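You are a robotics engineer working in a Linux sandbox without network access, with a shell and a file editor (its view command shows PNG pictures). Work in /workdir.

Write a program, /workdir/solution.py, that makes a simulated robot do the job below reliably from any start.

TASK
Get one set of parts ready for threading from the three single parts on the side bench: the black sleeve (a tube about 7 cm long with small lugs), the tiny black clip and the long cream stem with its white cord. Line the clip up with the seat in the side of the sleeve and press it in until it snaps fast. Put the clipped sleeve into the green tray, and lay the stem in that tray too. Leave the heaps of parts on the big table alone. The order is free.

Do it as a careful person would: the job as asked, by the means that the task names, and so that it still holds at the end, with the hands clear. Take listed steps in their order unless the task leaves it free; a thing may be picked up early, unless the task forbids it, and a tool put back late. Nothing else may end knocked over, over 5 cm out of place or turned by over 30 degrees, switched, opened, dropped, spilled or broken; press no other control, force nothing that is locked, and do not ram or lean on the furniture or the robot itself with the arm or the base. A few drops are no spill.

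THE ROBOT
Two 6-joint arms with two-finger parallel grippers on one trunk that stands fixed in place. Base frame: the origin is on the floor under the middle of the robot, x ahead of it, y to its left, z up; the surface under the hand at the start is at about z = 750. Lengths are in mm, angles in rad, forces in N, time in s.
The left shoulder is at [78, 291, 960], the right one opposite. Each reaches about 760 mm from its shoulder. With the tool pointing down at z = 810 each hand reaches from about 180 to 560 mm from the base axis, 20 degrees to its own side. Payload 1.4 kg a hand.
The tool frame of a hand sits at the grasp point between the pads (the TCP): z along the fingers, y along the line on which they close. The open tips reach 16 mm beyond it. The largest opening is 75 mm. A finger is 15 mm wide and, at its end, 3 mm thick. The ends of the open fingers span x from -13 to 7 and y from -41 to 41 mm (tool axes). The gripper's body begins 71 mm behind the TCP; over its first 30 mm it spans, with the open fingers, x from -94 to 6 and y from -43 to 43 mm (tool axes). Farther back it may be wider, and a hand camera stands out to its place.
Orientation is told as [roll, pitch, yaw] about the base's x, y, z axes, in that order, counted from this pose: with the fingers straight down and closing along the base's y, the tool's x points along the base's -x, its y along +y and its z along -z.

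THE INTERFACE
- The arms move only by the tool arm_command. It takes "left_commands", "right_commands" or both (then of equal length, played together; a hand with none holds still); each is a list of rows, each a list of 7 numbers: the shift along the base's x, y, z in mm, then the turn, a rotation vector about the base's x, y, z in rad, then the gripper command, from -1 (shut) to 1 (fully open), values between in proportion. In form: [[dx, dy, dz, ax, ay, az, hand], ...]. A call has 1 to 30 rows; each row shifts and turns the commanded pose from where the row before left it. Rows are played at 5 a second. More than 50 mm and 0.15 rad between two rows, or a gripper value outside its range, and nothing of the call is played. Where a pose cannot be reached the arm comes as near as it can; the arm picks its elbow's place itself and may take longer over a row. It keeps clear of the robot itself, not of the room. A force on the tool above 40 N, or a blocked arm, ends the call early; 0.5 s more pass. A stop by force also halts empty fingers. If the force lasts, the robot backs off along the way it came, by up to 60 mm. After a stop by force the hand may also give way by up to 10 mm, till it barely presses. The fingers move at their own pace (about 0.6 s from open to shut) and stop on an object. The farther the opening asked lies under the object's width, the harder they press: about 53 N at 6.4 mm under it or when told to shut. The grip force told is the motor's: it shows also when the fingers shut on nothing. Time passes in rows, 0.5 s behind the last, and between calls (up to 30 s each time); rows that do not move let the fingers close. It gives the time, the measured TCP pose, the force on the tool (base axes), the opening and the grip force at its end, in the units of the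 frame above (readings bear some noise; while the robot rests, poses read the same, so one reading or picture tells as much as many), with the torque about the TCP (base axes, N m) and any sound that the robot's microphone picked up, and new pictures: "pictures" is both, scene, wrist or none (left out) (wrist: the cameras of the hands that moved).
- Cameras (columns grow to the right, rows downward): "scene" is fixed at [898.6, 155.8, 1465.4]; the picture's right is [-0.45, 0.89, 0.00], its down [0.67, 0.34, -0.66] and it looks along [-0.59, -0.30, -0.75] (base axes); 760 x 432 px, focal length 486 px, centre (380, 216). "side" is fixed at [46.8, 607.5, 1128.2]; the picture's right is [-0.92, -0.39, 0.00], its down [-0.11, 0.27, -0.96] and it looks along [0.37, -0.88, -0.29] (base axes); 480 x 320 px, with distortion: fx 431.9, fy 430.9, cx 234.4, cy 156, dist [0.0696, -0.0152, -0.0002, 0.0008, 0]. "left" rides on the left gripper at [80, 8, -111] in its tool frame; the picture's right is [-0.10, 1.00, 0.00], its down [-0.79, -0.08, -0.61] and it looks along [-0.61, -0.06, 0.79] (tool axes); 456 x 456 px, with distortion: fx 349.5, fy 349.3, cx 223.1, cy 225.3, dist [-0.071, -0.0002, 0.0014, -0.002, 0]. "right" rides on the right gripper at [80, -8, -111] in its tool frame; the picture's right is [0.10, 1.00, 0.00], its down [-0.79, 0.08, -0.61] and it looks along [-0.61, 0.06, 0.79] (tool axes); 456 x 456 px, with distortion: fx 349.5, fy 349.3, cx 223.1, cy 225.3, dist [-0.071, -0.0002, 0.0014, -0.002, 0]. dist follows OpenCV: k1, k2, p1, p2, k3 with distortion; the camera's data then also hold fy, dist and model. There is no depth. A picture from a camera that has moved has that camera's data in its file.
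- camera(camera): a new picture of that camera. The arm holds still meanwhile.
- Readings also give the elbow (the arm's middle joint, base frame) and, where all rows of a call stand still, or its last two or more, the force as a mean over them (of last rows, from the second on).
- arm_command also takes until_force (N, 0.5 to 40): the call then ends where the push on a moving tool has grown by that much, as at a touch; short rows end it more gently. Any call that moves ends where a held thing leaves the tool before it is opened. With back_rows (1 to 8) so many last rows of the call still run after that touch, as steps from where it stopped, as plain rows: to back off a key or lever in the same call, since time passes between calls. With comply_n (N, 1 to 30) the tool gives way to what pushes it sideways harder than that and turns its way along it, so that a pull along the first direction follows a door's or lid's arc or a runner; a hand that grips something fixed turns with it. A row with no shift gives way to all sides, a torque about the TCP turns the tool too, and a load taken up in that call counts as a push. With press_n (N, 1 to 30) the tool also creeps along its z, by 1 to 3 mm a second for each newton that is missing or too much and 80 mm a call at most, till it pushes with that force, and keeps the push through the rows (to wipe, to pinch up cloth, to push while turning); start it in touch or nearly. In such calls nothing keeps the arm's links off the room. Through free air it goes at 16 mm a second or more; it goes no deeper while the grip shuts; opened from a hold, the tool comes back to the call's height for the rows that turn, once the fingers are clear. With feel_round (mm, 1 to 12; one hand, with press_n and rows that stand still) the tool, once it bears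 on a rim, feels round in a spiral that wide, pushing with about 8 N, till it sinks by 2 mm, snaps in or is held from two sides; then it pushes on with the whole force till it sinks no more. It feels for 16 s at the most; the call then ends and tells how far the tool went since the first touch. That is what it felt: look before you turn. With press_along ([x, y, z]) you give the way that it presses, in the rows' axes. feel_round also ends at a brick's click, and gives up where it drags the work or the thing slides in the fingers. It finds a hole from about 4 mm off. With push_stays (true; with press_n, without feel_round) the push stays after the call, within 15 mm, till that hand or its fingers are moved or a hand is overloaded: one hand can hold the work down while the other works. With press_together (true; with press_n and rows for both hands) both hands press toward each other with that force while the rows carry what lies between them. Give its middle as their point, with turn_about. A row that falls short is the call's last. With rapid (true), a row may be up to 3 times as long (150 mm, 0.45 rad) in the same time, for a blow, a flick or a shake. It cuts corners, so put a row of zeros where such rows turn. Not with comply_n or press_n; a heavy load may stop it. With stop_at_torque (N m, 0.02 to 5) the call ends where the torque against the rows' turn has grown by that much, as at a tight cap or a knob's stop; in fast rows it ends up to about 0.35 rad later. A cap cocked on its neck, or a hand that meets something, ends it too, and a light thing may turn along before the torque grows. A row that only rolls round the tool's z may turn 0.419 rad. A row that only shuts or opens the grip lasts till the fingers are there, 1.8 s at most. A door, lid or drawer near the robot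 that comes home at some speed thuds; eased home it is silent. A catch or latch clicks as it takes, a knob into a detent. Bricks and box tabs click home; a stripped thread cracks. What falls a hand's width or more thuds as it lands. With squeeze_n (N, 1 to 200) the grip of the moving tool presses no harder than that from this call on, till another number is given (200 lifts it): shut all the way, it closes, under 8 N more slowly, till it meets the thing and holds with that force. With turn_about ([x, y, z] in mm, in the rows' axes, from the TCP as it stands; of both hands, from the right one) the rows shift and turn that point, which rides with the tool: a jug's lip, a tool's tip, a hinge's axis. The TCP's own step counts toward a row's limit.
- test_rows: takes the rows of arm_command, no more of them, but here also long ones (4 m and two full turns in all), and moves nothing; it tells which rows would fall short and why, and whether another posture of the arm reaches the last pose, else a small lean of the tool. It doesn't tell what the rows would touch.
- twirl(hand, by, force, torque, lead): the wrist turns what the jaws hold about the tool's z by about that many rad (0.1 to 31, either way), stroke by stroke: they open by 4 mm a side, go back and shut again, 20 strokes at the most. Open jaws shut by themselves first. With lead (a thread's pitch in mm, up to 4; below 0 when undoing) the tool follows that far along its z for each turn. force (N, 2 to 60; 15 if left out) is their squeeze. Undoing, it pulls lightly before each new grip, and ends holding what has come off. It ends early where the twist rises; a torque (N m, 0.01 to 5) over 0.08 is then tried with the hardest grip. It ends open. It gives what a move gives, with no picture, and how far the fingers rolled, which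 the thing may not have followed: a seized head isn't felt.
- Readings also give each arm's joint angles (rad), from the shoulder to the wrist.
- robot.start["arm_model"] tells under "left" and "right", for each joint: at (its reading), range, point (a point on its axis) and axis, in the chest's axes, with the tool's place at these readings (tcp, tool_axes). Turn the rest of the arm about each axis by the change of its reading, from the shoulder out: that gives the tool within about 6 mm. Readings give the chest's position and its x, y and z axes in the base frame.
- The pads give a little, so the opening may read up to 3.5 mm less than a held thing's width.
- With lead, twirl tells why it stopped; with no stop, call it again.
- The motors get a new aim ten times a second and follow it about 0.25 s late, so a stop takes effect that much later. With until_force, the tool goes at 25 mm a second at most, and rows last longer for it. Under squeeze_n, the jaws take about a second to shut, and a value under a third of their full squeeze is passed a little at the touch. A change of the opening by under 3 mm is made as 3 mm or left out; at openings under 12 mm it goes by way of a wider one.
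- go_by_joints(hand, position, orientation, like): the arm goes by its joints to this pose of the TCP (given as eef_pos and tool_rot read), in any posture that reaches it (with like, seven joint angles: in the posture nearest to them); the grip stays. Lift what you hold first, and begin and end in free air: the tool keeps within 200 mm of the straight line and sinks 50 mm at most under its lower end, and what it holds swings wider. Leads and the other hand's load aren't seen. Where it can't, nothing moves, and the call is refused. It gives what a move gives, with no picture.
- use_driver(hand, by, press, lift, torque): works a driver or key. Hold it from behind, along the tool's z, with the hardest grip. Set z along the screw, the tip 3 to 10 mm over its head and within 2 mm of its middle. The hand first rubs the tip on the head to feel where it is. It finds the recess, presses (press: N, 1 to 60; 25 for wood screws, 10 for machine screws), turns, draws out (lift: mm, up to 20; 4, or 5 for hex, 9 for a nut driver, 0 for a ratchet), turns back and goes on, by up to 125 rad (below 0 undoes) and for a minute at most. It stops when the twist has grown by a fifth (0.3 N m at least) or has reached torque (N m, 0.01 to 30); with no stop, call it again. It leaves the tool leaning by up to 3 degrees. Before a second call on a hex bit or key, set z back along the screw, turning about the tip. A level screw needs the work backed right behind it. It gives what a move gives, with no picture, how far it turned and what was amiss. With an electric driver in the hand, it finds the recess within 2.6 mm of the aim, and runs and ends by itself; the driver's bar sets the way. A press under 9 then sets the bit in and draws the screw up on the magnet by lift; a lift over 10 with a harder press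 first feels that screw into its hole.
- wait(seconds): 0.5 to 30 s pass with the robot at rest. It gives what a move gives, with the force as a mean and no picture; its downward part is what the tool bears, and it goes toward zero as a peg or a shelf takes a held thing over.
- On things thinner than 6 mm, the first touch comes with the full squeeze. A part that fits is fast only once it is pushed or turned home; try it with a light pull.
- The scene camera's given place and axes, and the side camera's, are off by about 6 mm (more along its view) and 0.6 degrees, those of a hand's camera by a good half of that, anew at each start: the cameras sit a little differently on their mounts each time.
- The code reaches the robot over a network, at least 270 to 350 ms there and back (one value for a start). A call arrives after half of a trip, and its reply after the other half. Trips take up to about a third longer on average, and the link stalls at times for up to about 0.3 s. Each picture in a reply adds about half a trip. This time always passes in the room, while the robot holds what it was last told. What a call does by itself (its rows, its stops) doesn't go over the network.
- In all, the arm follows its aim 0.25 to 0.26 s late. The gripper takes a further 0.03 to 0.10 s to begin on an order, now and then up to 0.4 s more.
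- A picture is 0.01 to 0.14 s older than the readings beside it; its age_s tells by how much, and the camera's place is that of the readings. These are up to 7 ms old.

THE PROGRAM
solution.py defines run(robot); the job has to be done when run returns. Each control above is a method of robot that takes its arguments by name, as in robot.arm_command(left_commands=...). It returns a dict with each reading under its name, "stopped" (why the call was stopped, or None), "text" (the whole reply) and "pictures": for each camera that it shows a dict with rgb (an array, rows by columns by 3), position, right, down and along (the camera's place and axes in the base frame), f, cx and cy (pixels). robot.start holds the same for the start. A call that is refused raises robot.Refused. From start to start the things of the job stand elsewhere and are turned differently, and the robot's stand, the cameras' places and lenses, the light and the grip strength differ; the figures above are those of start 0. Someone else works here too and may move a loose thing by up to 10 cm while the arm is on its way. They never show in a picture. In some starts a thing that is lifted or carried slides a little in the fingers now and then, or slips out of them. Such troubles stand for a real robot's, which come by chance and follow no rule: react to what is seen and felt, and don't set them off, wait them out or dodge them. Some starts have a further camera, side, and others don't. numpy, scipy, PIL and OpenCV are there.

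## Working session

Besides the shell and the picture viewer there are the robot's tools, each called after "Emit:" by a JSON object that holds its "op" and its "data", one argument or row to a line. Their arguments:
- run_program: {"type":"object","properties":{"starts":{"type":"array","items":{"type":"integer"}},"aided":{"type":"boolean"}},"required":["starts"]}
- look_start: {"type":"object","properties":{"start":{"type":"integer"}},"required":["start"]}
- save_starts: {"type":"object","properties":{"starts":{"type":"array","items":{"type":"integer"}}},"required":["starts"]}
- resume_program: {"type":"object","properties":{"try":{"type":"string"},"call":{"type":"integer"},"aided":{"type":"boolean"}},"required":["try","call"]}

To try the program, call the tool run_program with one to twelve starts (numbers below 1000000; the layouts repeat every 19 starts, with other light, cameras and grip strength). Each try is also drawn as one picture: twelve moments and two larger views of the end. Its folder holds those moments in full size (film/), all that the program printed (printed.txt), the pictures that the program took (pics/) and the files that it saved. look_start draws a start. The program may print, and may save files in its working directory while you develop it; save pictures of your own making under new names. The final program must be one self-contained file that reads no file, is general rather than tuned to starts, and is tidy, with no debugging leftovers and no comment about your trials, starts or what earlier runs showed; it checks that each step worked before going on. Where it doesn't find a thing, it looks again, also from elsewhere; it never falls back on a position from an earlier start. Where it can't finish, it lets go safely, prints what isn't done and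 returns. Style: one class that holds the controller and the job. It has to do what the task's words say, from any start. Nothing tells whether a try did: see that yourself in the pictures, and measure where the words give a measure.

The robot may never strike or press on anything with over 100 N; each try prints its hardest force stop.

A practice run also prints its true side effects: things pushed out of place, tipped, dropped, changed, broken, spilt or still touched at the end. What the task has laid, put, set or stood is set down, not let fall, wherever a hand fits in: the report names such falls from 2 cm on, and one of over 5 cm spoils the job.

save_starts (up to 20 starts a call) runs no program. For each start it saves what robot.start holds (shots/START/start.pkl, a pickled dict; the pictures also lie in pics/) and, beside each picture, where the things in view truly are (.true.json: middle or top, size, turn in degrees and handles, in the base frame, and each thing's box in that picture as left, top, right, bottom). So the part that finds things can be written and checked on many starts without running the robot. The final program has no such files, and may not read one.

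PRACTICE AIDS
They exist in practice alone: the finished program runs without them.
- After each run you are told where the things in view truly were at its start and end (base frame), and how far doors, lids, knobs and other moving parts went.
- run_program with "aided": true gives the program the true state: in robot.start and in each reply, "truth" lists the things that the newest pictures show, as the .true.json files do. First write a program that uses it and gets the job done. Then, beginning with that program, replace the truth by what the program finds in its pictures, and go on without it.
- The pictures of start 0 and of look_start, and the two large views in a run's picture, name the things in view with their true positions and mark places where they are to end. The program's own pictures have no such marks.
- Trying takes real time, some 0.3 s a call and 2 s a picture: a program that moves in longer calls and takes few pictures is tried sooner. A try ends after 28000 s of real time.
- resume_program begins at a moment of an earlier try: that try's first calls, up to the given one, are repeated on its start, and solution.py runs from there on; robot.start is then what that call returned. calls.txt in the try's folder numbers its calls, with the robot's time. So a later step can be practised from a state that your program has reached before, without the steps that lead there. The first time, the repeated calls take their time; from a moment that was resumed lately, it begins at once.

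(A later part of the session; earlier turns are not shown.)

```bash
cd /workdir && cat src/ctl.py
```

```text
# ---------------------------------------------------------------- the robot and its job

Plan = collections.namedtuple("Plan", "cost grip rest")
Sighting = collections.namedtuple("Sighting", "name outlook x y")


class Setback(Exception):
    """A step did not work out; the job lets go, looks again and tries anew."""


class OutOfReach(Setback):
    """The arm fell short; its next plan leaves more reach to spare."""


class Job:
    """Drives the two arms, one at a time, through the job.

    Places are those of the point between the fingertips; axes are the tool's true axes.
    """

    def __init__(self, robot):
        self.robot = robot
        self.state = robot.start
        self.sounds = []
        self.arms = [self.describe_arm(name, robot.start["arm_model"][name]) for name in HANDS]
        for arm in self.arms:
            self.arm = arm
            arm.aim = self.read_pose()
        self.views = []
        self.scene_drop = 0.0
        self.sightings = {}
        self.mistakes = set()
        self.tray = None
        self.tray_home = None
        self.stowed = set()
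        self.stem_in_tray = None
        self.clip_was_seated = False

    # ------------------------------------------------------------ readings and kinematics

    def describe_arm(self, name, model):
        chest = np.array(self.state["chest position"], float)
        chest_axes = np.array(self.state["chest axes"], float)
        hinges = np.array(model["axis"], float)[JOINTS] @ chest_axes
        pivots = np.array(model["point"])[JOINTS] @ chest_axes + chest
        u, _, vt = np.linalg.svd((np.array(model["tool_axes"], float) @ chest_axes).T)
        return SimpleNamespace(
            name=name, zero=np.array(model["at"])[JOINTS], limits=np.array(model["range"])[JOINTS],
            pivots=pivots, hinges=hinges / np.linalg.norm(hinges, axis=1)[:, None],
            tcp=np.array(model["tcp"]) @ chest_axes + chest, tool=u @ vt,
            parking=np.array([pivots[0, 0] + 150, pivots[0, 1], PARK_HEIGHT]),
            grip=1.0, caution=0.0, lead=np.zeros(6), rising=np.zeros(6),
            tilt=np.zeros(3), fingers=np.zeros(3), mount=None, measured_at=None, load=None, taken_at=None)

    def for_each_arm(self, reckon):
        """What reckon gives for each arm in turn; the present arm stays the one at work."""
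        present, results = self.arm, []
        for arm in self.arms:
            self.arm = arm
            results.append(reckon())
        self.arm = present
        return results

    def reading(self, name):
        return np.array(self.state[f"{self.arm.name}_{name}"], float)

    def read_pose(self):
        return self.reading("eef_pos"), axes_of(np.r_[0, 0, 0, self.reading("tool_rot")]) @ FINGERS_DOWN

    def bearing(self, point):
        x, y, _ = point - self.arm.pivots[0]
        return np.arctan2(y, x)

    def tilt_at(self, point):
        """The turn from the tool's axes as read to its true axes; it goes round with the shoulder."""
        return turn(turn(self.bearing(point) * UP) @ self.arm.tilt)

    def pose(self):
        tcp, axes = self.read_pose()
        axes = self.tilt_at(tcp) @ axes
        return tcp + axes @ (TIP + self.arm.fingers), axes

    def as_read(self, tip, axes):
        tcp = tip - axes @ (TIP + self.arm.fingers)
        return tcp, self.tilt_at(tcp).T @ axes

    def kinematics(self, angles):
        """The TCP, the tool's axes and the Jacobian at these joint angles."""
        arm, rotation, shift, joints = self.arm, np.eye(3), np.zeros(3), []
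        for pivot, hinge, own in zip(arm.pivots, arm.hinges, turn(arm.hinges * (angles - arm.zero)[:, None])):
            joints.append((rotation @ pivot + shift, rotation @ hinge))
            shift = shift + rotation @ (pivot - own @ pivot)
            rotation = rotation @ own
        tcp = rotation @ arm.tcp + shift
        pivots, hinges = np.transpose(joints, (1, 0, 2))
        return tcp, rotation @ arm.tool, np.c_[np.cross(hinges, tcp - pivots), hinges].T

    def reaches(self, tip, axes, spare=10):
        """Whether the arm can take this pose, with some reach and joint travel to spare and clear of the other."""
        arm = self.arm
        if any(np.linalg.norm(tip[:2] - other.parking[:2]) < 175 for other in self.arms if other is not arm):
            return False
        tcp, axes = self.as_read(tip + (spare + arm.caution) * heading(self.bearing(tip)), axes)
        swing, roll = self.bearing(tcp), wrap(yaw_and_lean(axes)[0] - self.bearing(tcp))
        angles = np.r_[swing * arm.hinges[0, 2], 0.6, 1.5, 1.0, np.pi / 2, roll * arm.hinges[5, 2]]
        for _ in range(25):
            at, now, jacobian = self.kinematics(angles)
            step = np.linalg.lstsq(jacobian, np.r_[tcp - at, turn_between(now, axes)], rcond=1e-7)[0]
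            if abs(step).max() < 1e-3:
                return bool((angles > arm.limits[:, 0] + 0.05).all() and (angles < arm.limits[:, 1] - 0.05).all())
            angles += step * min(1, 0.4 / abs(step).max())
        return False

    def leaned(self, pose, grip):
        """The hand's pose for holding a thing in the air: leaned outward about it, or lower, as reach demands."""
        tip, axes = in_hand(pose, grip)
        for drop, angle in itertools.product((0, 40, 80, 120), np.arange(0, 1.25, 0.1)):
            lean = turn(angle * heading(self.bearing(tip) - np.pi / 2))
            hand = pose[:3] + lean @ (tip - pose[:3]) - drop * UP, lean @ axes
            if hand[0][2] > min(tip[2], CRUISE) - 1 and self.reaches(*hand, 25):
                return hand
        raise OutOfReach("the arm cannot lift so high")

    # ------------------------------------------------------------ motion

    def play(self, path, **options):
        """Lead the commanded pose through the (TCP, axes) of path, one row for each."""
        arm, rows = self.arm, []
        for tcp, axes in path:
            shift, spin = np.round(tcp - arm.aim[0], 1), np.round(turn_between(arm.aim[1], axes), 3)
            arm.aim = arm.aim[0] + shift, turn(spin) @ arm.aim[1]
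            rows.append(np.r_[shift, spin, arm.grip].tolist())
        for first in range(0, len(rows), 30):
            self.state = self.robot.arm_command(**{f"{arm.name}_commands": rows[first:first + 30]}, **options)
            self.sounds += re.findall(r"heard: (.*)", self.state["text"])
            if self.state["stopped"] or ("out of reach" in self.state["text"] and np.array(rows)[:, :6].any()):
                arm.aim = self.read_pose()
                if self.state["stopped"]:
                    raise Setback(self.state["stopped"])
                raise OutOfReach(f"the {arm.name} arm fell short")

    def lead(self):
        """How far the command is ahead of the tool: a shift and a turn."""
        (tcp, axes), aim = self.read_pose(), self.arm.aim
        return np.r_[aim[0] - tcp, turn_between(axes, aim[1])]

    def aim_for(self, tip, axes, lead):
        return led(self.as_read(tip, axes), lead)

    def line(self, start, end, step):
        """Even rows from one commanded pose to another, turning the way that the wrist can."""
        ends = []
        for tcp, axes in (start, end):
            yaw, lean = yaw_and_lean(axes)
            ends.append(np.r_[tcp, self.bearing(tcp) + wrap(yaw - self.bearing(tcp)), lean])
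        change = ends[1] - ends[0]
        count = int(max(np.linalg.norm(change[:3]) / step, (abs(change[3]) + np.linalg.norm(change[4:])) / 0.12)) + 1
        return [(p[:3], attitude(p[3], p[4:])) for p in np.linspace(*ends, count + 1)[1:]]

    def move(self, tip, axes=None, step=25, free=True, tolerance=None):
        """Go straight to a pose; with a tolerance, correct till the fingertips are that near."""
        axes = self.pose()[1] if axes is None else axes
        for _ in range(4):
            self.play(self.line(self.arm.aim, self.aim_for(tip, axes, self.arm.lead), step))
            if free and np.linalg.norm(self.lead()[:3]) > BLOCKED:
                self.hold(self.arm.lead)
                raise Setback("the hand has met something")
            if free:
                self.arm.lead = self.lead()
            if tolerance is None or np.linalg.norm(self.pose()[0] - tip) < tolerance:
                break

    def travel(self, tip, axes, height=CRUISE, tolerance=6):
        """Go to a pose by way of a safe height."""
        here = self.pose()[0]
        height = max(height, min(here[2], tip[2]))
        if here[2] < height - 8:
            self.move(np.r_[here[:2], height])
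        if tip[2] < height - 8:
            self.move(np.r_[tip[:2], height], axes, step=35)
        self.move(tip, axes, step=35, tolerance=tolerance)

    def hold(self, lead):
        """Bring the command to this lead over the tool, which friction keeps where it is."""
        self.play(self.line(self.arm.aim, led(self.read_pose(), lead), 12))

    def rise(self, height):
        """Lift straight off: all joints are first brought to the verge of moving."""
        tcp, axes = led(self.read_pose(), self.arm.rising)
        self.play(self.line(self.arm.aim, (tcp, axes), 25) + self.line((tcp, axes), (tcp + height * UP, axes), 8))
        self.arm.lead = self.arm.rising = self.lead()

    def stroke(self, shift, axes):
        """Rise and come straight down again, to end shifted by this much and turned to these axes.

        Small moves stick in the joints; strokes that all run alike end where they are aimed.
        """
        end = self.arm.aim[0] + shift
        askew = turn_between(self.pose()[1], axes)
        turned = turn(askew * (abs(askew) > (0.015, 0.015, 0.03))) @ self.arm.aim[1]
        self.rise(15)
        aside = (end + 25 * UP + 8 * heading(self.bearing(end) + np.pi / 2), turned)
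        self.play(self.line(self.arm.aim, aside, 25) + [aside]
                  + [(end + height * UP, turned) for height in (25, 25, 19, 14, 10, 7, 4.5, 2.5, 1, 0)])

    def descend(self, tip, axes, tolerance=5):
        """Come to just over a place. The last move is downward, so that friction is not taken for a touch."""
        self.move(tip + 18 * UP, axes, step=8, tolerance=tolerance)
        self.move(tip + 4 * UP, axes, step=5)

    def touch_down(self, floor):
        """Lower the hand till it, or what it holds, meets a floor at about this fingertip height."""
        tip, axes = self.pose()
        for depth in range(6, 40, 6):
            self.move(np.r_[tip[:2], floor - depth], axes, step=4, free=False)
            if self.pose()[0][2] > floor - depth + 4:
                return self.hold(self.arm.lead)
        raise Setback("the hand felt no floor")

    def set_gap(self, gap):
        grip = round(min(2 * gap / FULL_GAP - 1, 1), 3)
        if grip != self.arm.grip:
            self.arm.grip = grip
            self.play([self.arm.aim] * 4)

    def park(self):
        """Put the arm beside the work, where it hides nothing."""
        if np.linalg.norm(self.pose()[0] - self.arm.parking) > 40:
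            self.travel(self.arm.parking, attitude(0), tolerance=None)

    # ------------------------------------------------------------ looking

    def hand_parts(self):
        (tip, axes), gap = self.pose(), self.reading("finger_gap")
        return [(part - TIP) @ axes.T + tip for part in fingertips(gap) + finger_roots(gap)]

    def look(self):
        """A picture from the hand's camera, placed rigidly on the hand and with the fingers marked as hiding."""
        arm, (tcp, axes) = self.arm, self.read_pose()
        view = make_view(self.robot.camera(camera=arm.name)["pictures"][arm.name])
        arm.mount = arm.mount or ((view.eye - tcp) @ axes, axes.T @ view.axes)
        axes = self.tilt_at(tcp) @ axes
        view.eye, view.axes, view.hidden = tcp + axes @ arm.mount[0], axes @ arm.mount[1], self.hand_parts()
        return view

    def arm_parts(self):
        (tip, axes), elbow = self.pose(), self.reading("elbow")
        wrist, motor, body, camera = (np.array([WRIST, MOTOR, BODY, CAMERA]) - TIP) @ axes.T + tip
        return self.hand_parts() + [rod(self.arm.pivots[1], elbow, 60), rod(elbow, wrist, 60),
                                    rod(wrist, motor, 65), rod(wrist, body, 70), rod(body, camera, 30)]

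    def overview(self):
        """A picture from the scene camera, with both arms marked as hiding."""
        view = make_view(self.robot.camera(camera="scene")["pictures"]["scene"])
        view.eye -= self.scene_drop * UP
        view.hidden = [part for parts in self.for_each_arm(self.arm_parts) for part in parts]
        return view

    def fit_fingers(self, view):
        """How far the fingertips are off their supposed place in the picture just taken, and how sure that is."""
        (tip, axes), shape = self.pose(), fingertips(self.reading("finger_gap"))
        bare = SimpleNamespace(**{**vars(view), "hidden": []})
        return fit_outline(bare, view.warm, lambda offset: [(part - TIP + offset) @ axes.T + tip for part in shape],
                           np.zeros(3), (3, 3, 3), 16, keep=near_tips)

    def measure_hand(self):
        """Over bare wood, with open fingers: find the hand's true tilt and its fingertips in the picture."""
        (tip, axes), views, fits = self.pose(), [], []
        roomy = heading(0) if tip[0] < TRUNK_FRONT + 120 else -heading(self.bearing(tip))
        for way in (None, axes[:, 1], axes[:, 0]):
            if way is not None:
                self.move(tip + way * np.copysign(40, way @ roomy), axes)
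            views.append(self.look())
            fits.append(self.fit_fingers(views[-1]))
        tilts = [tilt for pair in itertools.combinations(views, 2) if (tilt := fit_tilt(*pair)) is not None]
        offset, share = max(fits, key=lambda fit: fit[1])
        if tilts:
            self.arm.tilt = self.arm.tilt + turn(-self.bearing(tip) * UP) @ np.mean(tilts, 0)
        if share > 0.7:
            self.arm.fingers = self.arm.fingers + offset
        if tilts and share > 0.7:
            self.arm.measured_at = tip
        self.log("hand", np.degrees(tilts), np.degrees(self.arm.tilt), offset, share if share > 0.7 else 0.0)
        self.move(tip, axes)
```

```bash
cd /workdir && sed -n 1,330p src/job.py
```

```text
    def log(self, *a, **k):
        pass

    def outlooks(self):
        """Pictures of the bench: first the scene camera's, then the hands' from above."""
        self.for_each_arm(self.park)
        yield self.overview()
        for arm in self.arms:
            self.arm, inward = arm, -np.sign(arm.pivots[0][1])
            for swing in (1.0, 0.5, 0.0):
                tip = np.r_[arm.pivots[0][:2], PARK_HEIGHT] + 340 * heading(inward * swing)
                self.travel(tip, attitude(inward * swing), tolerance=None)
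                self.set_gap(FULL_GAP)
                yield self.look()
            self.park()

    def distance(self, pose):
        """How far a thing lies from the nearer shoulder, seen from above."""
        return min(np.linalg.norm(pose[:2] - arm.pivots[0][:2]) for arm in self.arms)

    def search(self, name, find):
        """The first pose that find gives within reach, but for sightings that proved wrong before."""
        self.views = []
        for number, view in enumerate(self.outlooks()):
            self.views.append(view)
            poses = [pose for pose in find(view) if self.distance(pose) < RANGES[name] and pose[0] > TRUNK_FRONT]
            for pose in poses[:2]:
                self.sightings[name] = Sighting(name, number, *np.round(pose[:2] / 20))
                if self.sightings[name] not in self.mistakes:
                    self.log("search", name, number, pose)
                    return pose
            if name in tray_contents(view) and self.sightings.get(name) not in self.mistakes:
                self.stowed.add(name)
                raise Setback(f"the {name} already lies in the tray")
        self.mistakes.clear()
        raise Setback(f"the {name} is nowhere to be seen")

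    @contextlib.contextmanager
    def verifying(self, name):
        """Go after the last sighting of a thing; it counts as a mistake unless that works out."""
        self.mistakes.add(self.sightings[name])
        yield
        self.mistakes.remove(self.sightings[name])

    def search_part(self, name):
        return self.search(name, lambda view: find_black_parts(view)[name])

    def recognise(self, view, name, expected, trust=0.1):
        """The pose of the sleeve or the clip in a hand's picture; trust favours the expected way round."""
        def merit(fit):
            return fit[1] * (1 + trust * np.cos(fit[0][5] - expected[5]) - 0.2 * abs(fit[0][3]))

        guesses = sorted(find_black_parts(view)[name], key=lambda pose: np.linalg.norm(pose[:2] - expected[:2]))
        for guess in guesses[:3] + [expected]:
            pose, share = max(fit_any_way(view, name, guess), key=merit)
            self.log("recognise", name, pose=pose, score=share / FIT_TO_KNOW[name], view=view)
            if share > FIT_TO_KNOW[name] and np.linalg.norm(pose[:2] - expected[:2]) < 150:
                return pose
        raise Setback(f"the {name} is not where it seemed to be")

    def track(self, view, name, pose):
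        """Fit a thing anew that was seen close by a moment ago."""
        near, wide = (fit_part(view, name, pose, reach) for reach in (8, 16))
        pose, share = wide if wide[1] > 1.1 * near[1] else near
        self.log("track", name, pose=pose, score=share / FIT_TO_FOLLOW[name], view=view)
        if share < FIT_TO_FOLLOW[name]:
            raise Setback(f"the {name} has gone from its place")
        return pose

    def hover(self, place, axes):
        """With open fingers, get a picture of a place from above; the hand is measured on the way."""
        above = np.r_[place[:2], CRUISE] + 8 * axes[:, 0]
        for _ in range(12):
            if not self.reaches(above, axes, 20):
                above -= 10 * heading(self.bearing(above))
        self.travel(above, axes)
        self.set_gap(FULL_GAP)
        if self.arm.measured_at is None or np.linalg.norm(above - self.arm.measured_at) > 160:
            self.measure_hand()
        return self.look()

    def locate(self, name, guess):
        """Go and look where the sleeve or the clip is thought to lie; gives its pose as the hand sees it."""
        axes = self.grip_for(guess)[1]
        if axes is None or name == "clip":
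            axes = attitude(self.bearing(guess[:3]))
        with self.verifying(name):
            return self.recognise(self.hover(guess, axes), name, guess, trust=0)

    # ------------------------------------------------------------ choosing poses

    def strain(self, tip, axes):
        """A cost for how far the arm has to stretch and twist to take a pose."""
        twist = abs(wrap(np.arctan2(-axes[1, 0], -axes[0, 0]) - self.bearing(tip)))
        stretched = np.linalg.norm(tip + axes @ (WRIST - TIP) - self.arm.pivots[1])
        return max(stretched, 300) + 4 * max(stretched - 470, 0) + 30 * twist + 2000 * max(twist - 1.8, 0)

    def grip_for(self, pose):
        """The cost and the axes of the arm's best upright pose along the sleeve or the clip."""
        tip, options = pose[:3], []
        for axes in (attitude(pose[5]), attitude(pose[5] + np.pi)):
            if self.reaches(tip, axes) and self.reaches(tip + 35 * UP, axes):
                clear = clears_trunk(tip, axes, 6 + self.arm.caution) and clears_tray(tip, axes, self.tray)
                options.append((self.strain(tip, axes) + CRAMPED * (not clear), axes))
        return min(options, key=lambda option: option[0], default=(np.inf, None))

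    def feasible(self, options, tray):
        """Of (cost, grip, pose) options those that the arm can take, the cheapest first and with its strain added.

        The hand has to stay off the walls of the tray, if its pose is given.
        """
        rated = [(cost, self.strain(*in_hand(at, grip)), grip, at) for cost, grip, at in options]
        for cost, strain, grip, at in sorted(rated, key=lambda option: option[0] + option[1]):
            tip, axes = in_hand(at, grip)
            if (strain < CRAMPED and clears_trunk(tip, axes, 12 + self.arm.caution)
                    and (tray is None or clears_tray(tip, axes, tray))
                    and self.reaches(tip + HEADROOM * UP, axes, 5) and self.reaches(tip, axes)):
                yield Plan(cost + strain, grip, at)

    def plan_carry(self, pose, grips, rests, tray=None):
        """The arm's best way to take a thing to one of the rests."""
        plans = []
        for cost, grip, _ in itertools.islice(self.feasible([(cost, grip, pose) for cost, grip in grips], tray), 40):
            plans += itertools.islice(self.feasible([(cost + more, grip, rest) for more, rest in rests], tray), 1)
        return min(plans, key=lambda plan: plan.cost, default=Plan(np.inf, None, None))

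    def best_rest(self, grip, rests):
        """The best of the rests for the thing that the hand holds with this grip."""
        for plan in self.feasible([(cost, grip, rest) for cost, rest in rests], self.tray):
            return plan.rest
        raise Setback("there is no place for the load within reach")

    def choose_arm(self, name, cost):
        """Take the arm for which the cost is least, and park the other. A thing that none reaches is doubted."""
        costs = self.for_each_arm(cost)
        best = int(np.argmin(costs))
        if np.isinf(costs[best]):
            self.mistakes.add(self.sightings[name])
            self.set_caution(-5)
            raise Setback(f"neither arm can reach the {name}")
        self.arm = self.arms[1 - best]
        self.park()
        self.arm = self.arms[best]

    def set_caution(self, caution):
        for arm in self.arms:
            arm.caution = caution

    def along(self, pose):
        """Upright axes along a thing, turned as little as possible from the present ones."""
        yaw = yaw_and_lean(self.pose()[1])[0]
        return attitude(yaw + wrap(pose[5] - yaw, np.pi))

    # ------------------------------------------------------------ taking and setting down

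    def holds(self):
        return self.arm.grip == -1 and self.reading("finger_gap") > 1.8

    def clasp(self, name, least, most):
        """Shut the fingers and check that they hold something of the right width."""
        self.arm.load, self.arm.taken_at = name, self.pose()
        self.set_gap(0)
        self.log("clasp", name, self.reading("finger_gap"), self.arm.taken_at[0])
        if not least < self.reading("finger_gap") < most:
            raise Setback(f"the fingers missed the {name}")

    def take_from_table(self, name, least, most):
        """Feel for the table and clasp what lies there; gives by how much the hand reads too high."""
        self.touch_down(TABLE)
        self.clasp(name, least, most)
        return self.arm.taken_at[0][2] - TABLE

    def set_down(self, tip, axes, gap):
        """Lower what the hand holds till it rests, let go and lift the hand clear."""
        self.descend(tip, axes)
        if not self.holds():
            raise Setback("the fingers have lost their load")
        self.touch_down(tip[2])
        self.release(tip, axes, gap)

    def release(self, tip, axes, gap):
        self.set_gap(gap)
        self.rise(25)
        self.move(np.r_[tip[:2], CRUISE - 20], axes)

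    def let_go(self):
        """After a setback: put back what the hand holds, or else just open it, and lift it clear."""
        def put_back():
            tip, axes = self.arm.taken_at
            self.travel(tip + 18 * UP, axes, tip[2] + 25 if self.arm.load in ("tray", "clip") else CRUISE)
            self.set_down(tip, axes, 30)

        def put_down():
            self.touch_down(min(self.pose()[0][2], TABLE + 30))

        def withdraw():
            self.set_gap(max(self.reading("finger_gap"), 30))
            self.move(self.pose()[0] + 45 * UP)

        for step in (put_back, put_down, withdraw):
            if step is withdraw or self.holds():
                with contextlib.suppress(Setback, self.robot.Refused):
                    step()

    # ------------------------------------------------------------ tray and stem

    def tray_has_moved(self):
        """Look whether the tray has left its place; if so, it is followed to the new one."""
        view = self.overview()
        if tray_is_at(view, self.tray):
            return False
        seen = refit_tray(view, self.tray, 108)
        if seen is None:
            raise Setback("the tray has gone from its place")
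        self.log("tray moved", seen - self.tray)
        self.tray = np.r_[seen[:2], TABLE, seen[3:]]
        return True

    def carry_tray(self, goals, sake):
        """For the sake of the named thing, take the tray by its wall to the best of the goals.

        Once filled it is slid, so that nothing jumps.
        """
        self.choose_arm(sake, lambda: self.plan_carry(self.tray, TRAY_GRIPS, goals).cost)
        _, grip, goal = self.plan_carry(self.tray, TRAY_GRIPS, goals)
        view = self.hover(*in_hand(self.tray, grip))
        if self.tray_has_moved():
            raise Setback("the tray has been moved")
        seen = refit_tray(view, self.tray, 36)
        if seen is None:
            raise Setback("the hand does not see the tray's wall")
        self.log("tray", grip, seen - self.tray, goal - self.tray)
        seen[2] = TABLE
        tip, axes = in_hand(seen, grip)
        self.set_gap(45)
        self.move(tip + 35 * UP, axes, step=12, tolerance=4)
        self.move(tip, axes, step=10, tolerance=4)
        self.clasp("tray", 1.8, 9)
        if self.tray_home is None:
            self.tray_home = self.tray
        end, end_axes = in_hand(seen + goal - self.tray, grip)
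        if self.stowed:
            self.move(end + 3 * UP, end_axes, step=10, tolerance=6)
            self.release(end, end_axes, 45)
        else:
            self.move(tip + 22 * UP, axes, step=6, tolerance=5)
            self.move(end + 22 * UP, end_axes, step=10)
            self.set_down(end, end_axes, 45)

    def places_aside(self, stem):
        """Places with their costs where the tray frees the stem and can take it, with bare wood on the way."""
        floor = np.array(list(itertools.product(range(-175, 176, 5), range(-105, 106, 5), [0])), float)
        taken, places = survey(self.views, clutter, UNSEEN), []
        for shift in itertools.product(range(-180, 181, 20), repeat=2):
            goal = self.tray + np.r_[shift, 0, 0, 0, 0]
            if box_distance(stretch(stem, 0, STEM_LENGTH), goal, TRAY_HALF).min() > 30:
                points = np.vstack(placed([floor], goal) + placed([floor], (self.tray + goal) / 2))
                points = points[box_distance(points, self.tray, TRAY_HALF) > 12]
                cost = 3 * np.hypot(*shift) + 2.5 * taken(points).sum() + 8 * max(self.distance(goal) - 520, 0)
                places.append((cost, goal))
        return [(cost + self.stem_cost(stem, goal) / 4, goal)
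                for cost, goal in sorted(places, key=lambda place: place[0])[:6]]

    def plan_stem(self, stem, tray):
        return self.plan_carry(stem, STEM_GRIPS, stem_rests(tray), tray)

    def stem_cost(self, stem, tray):
        return min(self.for_each_arm(lambda: self.plan_stem(stem, tray).cost))

    def stow_stem(self):
        """Lay the stem in the tray; if the tray stands on it or too far off, that is moved first."""
        stem = self.search("stem", find_stems)
        if (box_distance(stretch(stem, -20, STEM_LENGTH), self.tray, TRAY_HALF).min() < 12
                or self.distance(self.tray) > EASY_REACH or np.isinf(self.stem_cost(stem, self.tray))):
            return self.carry_tray(self.places_aside(stem), "stem")
        self.choose_arm("stem", lambda: self.plan_stem(stem, self.tray).cost)
        axes = attitude(stem[5] + self.plan_stem(stem, self.tray).grip[4])
        with self.verifying("stem"):
            stems = find_stems(self.hover(max(stretch(stem, 15, 200), key=lambda point: point @ axes[:, 0]), axes))
            self.log("stem", *stems)
            if not stems:
                raise Setback("the stem is not where it seemed to be")
        stem = stems[0] if np.cos(stems[0][5] - stem[5]) > 0 else end_for_end(stems[0])
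        grip = self.plan_stem(stem, self.tray).grip
        if grip is None:
            raise OutOfReach("the stem is out of reach")
        self.log("stem plan", grip)
        self.straddle_stem(stem, grip)
        too_high = self.take_from_table("stem", 3.5, 13)
        self.rise(25)
        for height in (60, 190):
            self.move(*self.leaned(raised(stem, height), grip), step=20)
        for tries_left in (3, 2, 1, 0):
            if self.lay_stem(raised(self.best_rest(grip, stem_rests(self.tray)), too_high), grip, tries_left):
                return self.confirm_stowed("stem")
        raise Setback("the tray does not stay in its place")

    def straddle_stem(self, stem, grip):
        """Bring the open fingers down to both sides of the shaft, as the hand sees it from close by."""
        tip, axes = in_hand(stem, grip)
        self.set_gap(34)
        self.travel(tip + 30 * UP, axes, CRUISE - 20)
        for seen in map(stem_pose, cream_stretches(self.look())):
            aside, askew = local(tip, seen)[1], wrap(seen[5] - stem[5], np.pi)
            if abs(aside) < 25 and abs(askew) < 0.25:
                break
        else:
            raise Setback("the stem has gone from its place")
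        self.descend(tip - aside * axes_of(seen)[:, 1], turn(askew * UP) @ axes)

    def lay_stem(self, rest, grip, fussy):
        """From so high that the cord hangs free, bring the stem down head first: the cord trails into the tray.

        Tells whether it was set down. It is not if the tray has moved or, when fussy, if the cord hangs out.
        """
        x, y, _ = local(rest[:3], self.tray)
        entry = in_tray(self.tray, -x, y - np.copysign(75, y), CORD_FREE - TABLE, 0, rest[5] - self.tray[5])
        ahead = np.r_[12 * heading(rest[5]), 0, 0, 0]
        low = raised(rest + ahead, 55)
        self.move(*self.leaned(entry, grip), step=20)
        if self.tray_has_moved():
            return False
        self.move(*self.leaned(0.4 * entry + 0.6 * low, grip), step=15)
        self.move(*in_hand(low, grip), step=12, tolerance=8)
        if self.tray_has_moved():
            return False
        place = self.place_by_walls(rest, grip)
        self.move(*in_hand(raised(place + ahead, 20), grip), step=10)
        if fussy and cord_hangs_out(self.overview(), self.tray):
```

```bash
cd /workdir && sed -n 330,620p src/job.py
```

```text
        if fussy and cord_hangs_out(self.overview(), self.tray):
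            self.log("cord out")
            self.move(*in_hand(low, grip), step=12)
            return False
        self.stem_in_tray = local(stretch(rest, -10, STEM_LENGTH + 10), self.tray)
        self.set_down(*in_hand(place, grip), 26)
        return True

    def place_by_walls(self, rest, grip):
        """With a thing held over its rest, set that right by where the hand sees the tray's walls."""
        seen = refit_tray(self.look(), self.tray, 36)
        self.log("walls", None if seen is None else carried(rest, self.tray, seen) - rest)
        places = [] if seen is None else np.linspace(carried(rest, self.tray, seen), rest, 4)
        return next((place for place in places if self.reaches(*in_hand(raised(place, 20), grip), 5)), rest)

    def confirm_stowed(self, name):
        """Check with the hand's camera that the thing just set down lies in the tray."""
        self.set_gap(50)
        self.stowed |= {name} & tray_contents(self.look())
        self.log("stowed", name, name in self.stowed)

    def return_tray(self):
        self.carry_tray([(40 * short, self.tray_home - (short, 0, 0, 0, 0, 0)) for short in (0, 15)], "tray")

    # ------------------------------------------------------------ clip and sleeve

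    def come_over(self, name, pose, travel_height=CRUISE):
        """Bring the fingertips over the sleeve or the clip and along it; gives its pose from there.

        Fingers that hold something keep a little to the side, so that they do not hide it.
        """
        for _ in range(3):
            axes = self.grip_for(pose)[1]
            if axes is None:
                raise OutOfReach(f"the {name} is out of reach")
            above = pose[:3] + 32 * UP - 8 * axes[:, 0]
            aside = (22 if self.holds() else 0) * axes[:, 1]
            tips = sorted((above + aside, above - aside), key=lambda tip: -box_distance(tip, self.tray, TRAY_HALF))
            self.travel(next((tip for tip in tips if self.reaches(tip, axes, 5)), above), axes, travel_height)
            expected, pose = pose, self.recognise(self.look(), name, pose)
            if np.linalg.norm(pose[:2] - expected[:2]) < 20 and abs(wrap(pose[5] - expected[5], np.pi)) < 0.3:
                return pose
        raise Setback(f"the {name} does not stay in its place")

    def pick_clip(self, clip):
        """Grip the clip a little above its foot; gives how far that stands out of the fingers."""
        clip = self.come_over("clip", clip)
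        self.set_gap(20)
        self.move(clip[:3] + 9 * UP, self.along(clip), step=6)
        view = self.look()
        clip = self.track(view, "clip", clip)
        upright = self.along(clip)
        self.stroke(clip[:3] + 5 * UP - self.pose()[0], upright)
        self.arm.lead = self.lead()
        self.touch_down(TABLE)
        table = self.pose()[0][2]
        self.log("table", table)
        clip[:3] = on_plane(view, project(view, clip[:3]), table + CLIP_HEIGHT / 2)[0]
        shift = (CLIP_FOOT + 0.5) * UP
        for _ in range(10):
            self.stroke(shift, upright)
            clip = self.track(self.look(), "clip", clip)
            tip, axes = self.pose()
            error = tip - np.r_[clip[:2], table + CLIP_FOOT]
            self.log("pick", error @ axes * (1, 1, -1), np.degrees(turn_between(axes, self.along(clip))))
            if (abs(error @ axes) < (1.8, 2.5, 0.6)).all():
                break
            shift = -0.7 * error
        else:
            raise Setback("the fingers would not settle at the clip")
        self.hold(0.7 * self.lead() + 0.3 * self.arm.rising)
        self.clasp("clip", 5, 8.5)
        foot = max(self.pose()[0][2] - table, 0)
        self.rise(25)
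        return foot

    def clip_in_hand(self, foot):
        """The place of the held clip's foot in the tool's axes, seen in the slit between the fingers."""
        view, (tip, axes), gap = self.look(), self.pose(), self.reading("finger_gap")
        far, near = dark_stretch(view, tip + (foot - CLIP_HEIGHT) * axes[:, 2], axes[:, 0], 14)
        self.log("in hand", far, near, foot, gap)
        if not (5 < gap < 8.5 and 7 < near - far < 16):
            raise Setback("the clip is not rightly in the fingers")
        return np.array([far + 5.2, 0, foot])

    def line_up(self, sleeve, foot, tolerance):
        """Set the clip's foot, at this place in the tool's axes, onto the seat; gives the sleeve's pose."""
        def error_now():
            tip, axes = self.pose()
            return tip + axes @ foot - sleeve[:3] - axes_of(sleeve) @ SEAT

        shift, height, touching, pushes = 9 * UP - error_now(), 5.5, False, []
        for count in range(16):
            self.stroke(shift, self.along(sleeve))
            pushes.append(self.reading("force")[2])
            if pushes[-1] > np.median(pushes[:3]) + 7:
                break
            view, (tip, axes) = self.look(), self.pose()
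            view.hidden.append((CLIP[0] + foot - (0, 0, CLIP_HEIGHT / 2)) @ axes.T + tip)
            sleeve = self.track(view, "sleeve", sleeve)
            error = error_now()
            if touching:
                ray = tip - view.eye
                error = error - ray * (error[2] - 0.4) / ray[2]
            aligned = (abs(error @ axes)[:2] < tolerance).all()
            self.log("seat", touching, error @ turn(sleeve[5] * UP), error_now()[2], np.degrees(turn_between(axes, self.along(sleeve))), self.reading("force")[2], np.sign(-axes[:,0]@heading(sleeve[5])))
            if touching and aligned:
                return sleeve
            if touching:
                shift = -0.6 * error * (1, 1, 0)
                continue
            self.arm.lead = self.lead()
            shift = (height * UP - error) * (0.7 if count else 1)
            if aligned and abs(error[2] - height) < 2.5:
                shift[2], touching = -1.5 - error[2], True
        raise Setback("the hand would not line up with the seat")

    def press(self):
        """Press straight down, harder and harder, till a snap is heard; then ease off."""
        start, tip, heard = self.arm.aim, self.pose()[0], len(self.sounds)
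        for force in range(6, 28, 3):
            jacobian = self.kinematics(self.reading("joint angles")[JOINTS])[2]
            lead = jacobian @ (jacobian.T @ np.r_[-force * UP, 0, 0, 0] / STIFFNESS)
            self.play(self.line(self.arm.aim, led(start, lead), 4))
            way = self.pose()[0] - tip
            self.log("push", force, way, self.reading("force"))
            if len(self.sounds) > heard or np.linalg.norm(way[:2]) > 3 or way[2] < -7:
                break
        self.play(self.line(self.arm.aim, start, 6))
        self.rise(25)

    def clip_is_fast(self):
        """Whether the last thing heard of the clip was that it snapped in, not that it popped out."""
        return re.findall("snap|pop", " ".join(self.sounds))[-1:] == ["snap"]

    def snap_clip(self):
        """Lay the clip on the seat and press it in. A sleeve that lies cramped or rolled over is moved first."""
        try:
            clip = self.search_part("clip")
        except Setback:
            return self.regain_clip()
        sleeve = self.search_part("sleeve")
        self.choose_arm("clip", lambda: max(min(self.grip_for(sleeve)[0], 3 * CRAMPED), self.grip_for(clip)[0]))
        if np.isfinite(self.grip_for(sleeve)[0]):
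            sleeve = self.locate("sleeve", sleeve)
        clip = self.locate("clip", clip)
        if self.grip_for(sleeve)[0] > CRAMPED or abs(sleeve[3]) > LUG_ROLL / 2:
            return self.carry_sleeve(sleeve, self.places_on_table(clip, -sleeve[3] / 2))
        foot = self.pick_clip(clip)
        self.clip_in_hand(foot)
        sleeve = self.come_over("sleeve", sleeve, TABLE + 35)
        sleeve = self.line_up(sleeve, self.clip_in_hand(foot), (1.0, 1.0))
        self.hold((self.arm.lead + self.arm.rising) / 2)
        self.clip_was_seated = True
        self.set_gap(25)
        self.rise(12)
        self.log("after", "open")
        self.press_clip(sleeve)

    def press_clip(self, sleeve):
        """Press on the clip that lies on the seat, with the tips of both fingers."""
        self.set_gap(PRESS_GAP)
        for _ in range(2):
            sleeve = self.line_up(sleeve, np.array([0, 0, CLIP_HEIGHT]), (1.5, 1.0))
            self.press()
            self.log("after", "press")
            if self.clip_is_fast():
                return
        raise Setback("the clip did not snap")

    def regain_clip(self):
        """A clip that is not to be seen lies on the seat from before, or else close against the sleeve."""
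        sleeve = self.search_part("sleeve")
        if not self.clip_was_seated:
            return self.carry_sleeve(sleeve, self.places_on_table(sleeve))
        self.choose_arm("sleeve", lambda: self.grip_for(sleeve)[0])
        sleeve = self.come_over("sleeve", self.locate("sleeve", sleeve))
        self.clip_was_seated = False
        self.press_clip(sleeve)

    def places_on_table(self, near, roll=0):
        """Poses for the sleeve on bare wood between the arms, with costs: near a given pose, but not upon it."""
        around, places = box(range(-60, 61, 10), range(-60, 61, 10), (-SLEEVE_RADIUS,)), []
        taken = survey(self.views, lambda view: ~view.wood, 1)
        for spot in box(range(300, 421, 40), range(-200, 201, 40), (TABLE + SLEEVE_RADIUS,)):
            way = np.linalg.norm(spot[:2] - near[:2])
            if way > 85 and box_distance(spot, self.tray, TRAY_HALF) > ELBOW_ROOM:
                cost = 2000 + 3 * way + abs(spot[1]) + 6000 * taken(spot + around).mean()
                places += [(cost, np.r_[spot, roll, 0, yaw]) for yaw in np.arange(4) * np.pi / 2]
        return places

    def stow_sleeve(self):
        """Put the sleeve on a free spot of the tray's floor, or else nearer to it for the other arm."""
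        sleeve, rests = self.search_part("sleeve"), []
        taken = survey(self.views, lambda view: grown(~view.green | thin_and_white(view), 2), 1)
        around = box(range(-40, 41, 5), range(-20, 21, 5), (-SLEEVE_RADIUS,))
        for cost, rest in sleeve_rests(self.tray):
            if self.stem_in_tray is not None:
                stem = placed([self.stem_in_tray], self.tray)[0]
                cost += 40 * max(25 - box_distance(stem, rest, (36, 20)).min(), 0)
            rests.append((cost + 6000 * taken(placed([around], rest)[0]).mean(), rest))
        self.carry_sleeve(sleeve, rests + self.places_on_table(self.tray))
        self.confirm_stowed("sleeve")

    def carry_sleeve(self, sleeve, rests):
        """Take the sleeve by its thick end and set it down at the best of the rests."""
        self.choose_arm("sleeve", lambda: self.plan_carry(sleeve, SLEEVE_GRIPS, rests, self.tray).cost)
        sleeve = self.locate("sleeve", sleeve)
        grip = self.plan_carry(sleeve, SLEEVE_GRIPS, rests, self.tray).grip
        if grip is None:
            raise OutOfReach("the sleeve is out of reach")
        self.log("sleeve plan", grip)
        tip, axes = in_hand(sleeve, grip)
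        self.set_gap(40)
        self.travel(tip + 35 * UP, axes)
        seen = self.recognise(self.look(), "sleeve", sleeve)
        if np.linalg.norm(seen[:2] - sleeve[:2]) > 25 or abs(wrap(seen[5] - sleeve[5])) > 0.3:
            raise Setback("the sleeve has gone from its place")
        self.descend(*in_hand(seen * (1, 1, 1, 0, 0, 1), grip), tolerance=3)
        too_high = self.take_from_table("sleeve", 11, 24)
        self.rise(25)
        self.lay_sleeve(grip, rests, too_high)

    def lay_sleeve(self, grip, rests, too_high):
        """Set the held sleeve down at the best of the rests, as these lie once the hand has got there."""
        for _ in range(3):
            tray, rest = self.tray, raised(self.best_rest(grip, rests), too_high)
            tip, axes = in_hand(rest, grip)
            self.travel(tip + 55 * UP, axes, tip[2] + HEADROOM)
            if not self.tray_has_moved():
                place = self.place_by_walls(rest, grip) if box_distance(rest[:3], tray, TRAY_HALF) < 0 else rest
                self.move(*in_hand(raised(place, 55), grip), step=12)
                return self.set_down(*in_hand(place, grip), 32)
            rests = rests_after_shift([(-CRAMPED, raised(rest, -too_high))] + rests, tray, self.tray)
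        raise Setback("the tray does not stay in its place")

    # ------------------------------------------------------------ the job

    def find_tray(self):
        """Find the tray anew. As it stands on the table, it also tells how high the scene camera truly is."""
        tray = self.search("tray", find_trays)
        if self.sightings["tray"].outlook == 0:
            self.scene_drop += tray[2] - TABLE
        tray[2] = TABLE
        if self.tray is not None:
            tray[5] = self.tray[5] + wrap(tray[5] - self.tray[5], np.pi)
        if self.tray_home is not None and np.linalg.norm(tray[:2] - self.tray_home[:2]) < 28:
            self.tray_home = None
        self.tray = tray

    def left_to_do(self):
        """The steps that are not done, in their order, each with what is lacking.

        A tray that was set aside goes back once it holds the stem, or last of all if its place is far off.
        """
        steps = [(self.stow_stem, "stem" in self.stowed, "the stem is not in the tray"),
                 (self.snap_clip, self.clip_is_fast(), "the clip is not fast in the sleeve"),
                 (self.stow_sleeve, "sleeve" in self.stowed, "the sleeve is not in the tray")]
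        if self.tray_home is not None:
            place = len(steps) if self.distance(self.tray_home) > EASY_REACH else 1
            steps.insert(place, (self.return_tray, False, "the tray is not back in its place"))
        return {step: lack for step, done, lack in steps if not done}

    def work(self):
        """Take the steps one by one, each from a fresh look at the bench, and tell what is left undone."""
        tries = collections.Counter()
        for _ in range(MOST_ROUNDS):
            try:
                self.find_tray()
                self.log("left", *self.left_to_do().values())
                steps = [step for step in self.left_to_do()
                         if tries[step] < MOST_TRIES and (step != self.stow_sleeve or self.clip_is_fast())]
                if not steps:
                    break
                tries[steps[0]] += 1
                steps[0]()
                self.set_caution(0)
            except (Setback, self.robot.Refused) as setback:
                print(f"Setback: {setback}.")
                if isinstance(setback, OutOfReach):
                    self.arm.caution += 15
                self.let_go()
        lacks = self.left_to_do().values()
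        print(f"Not done: {'; '.join(lacks)}." if lacks else "Done.")
```

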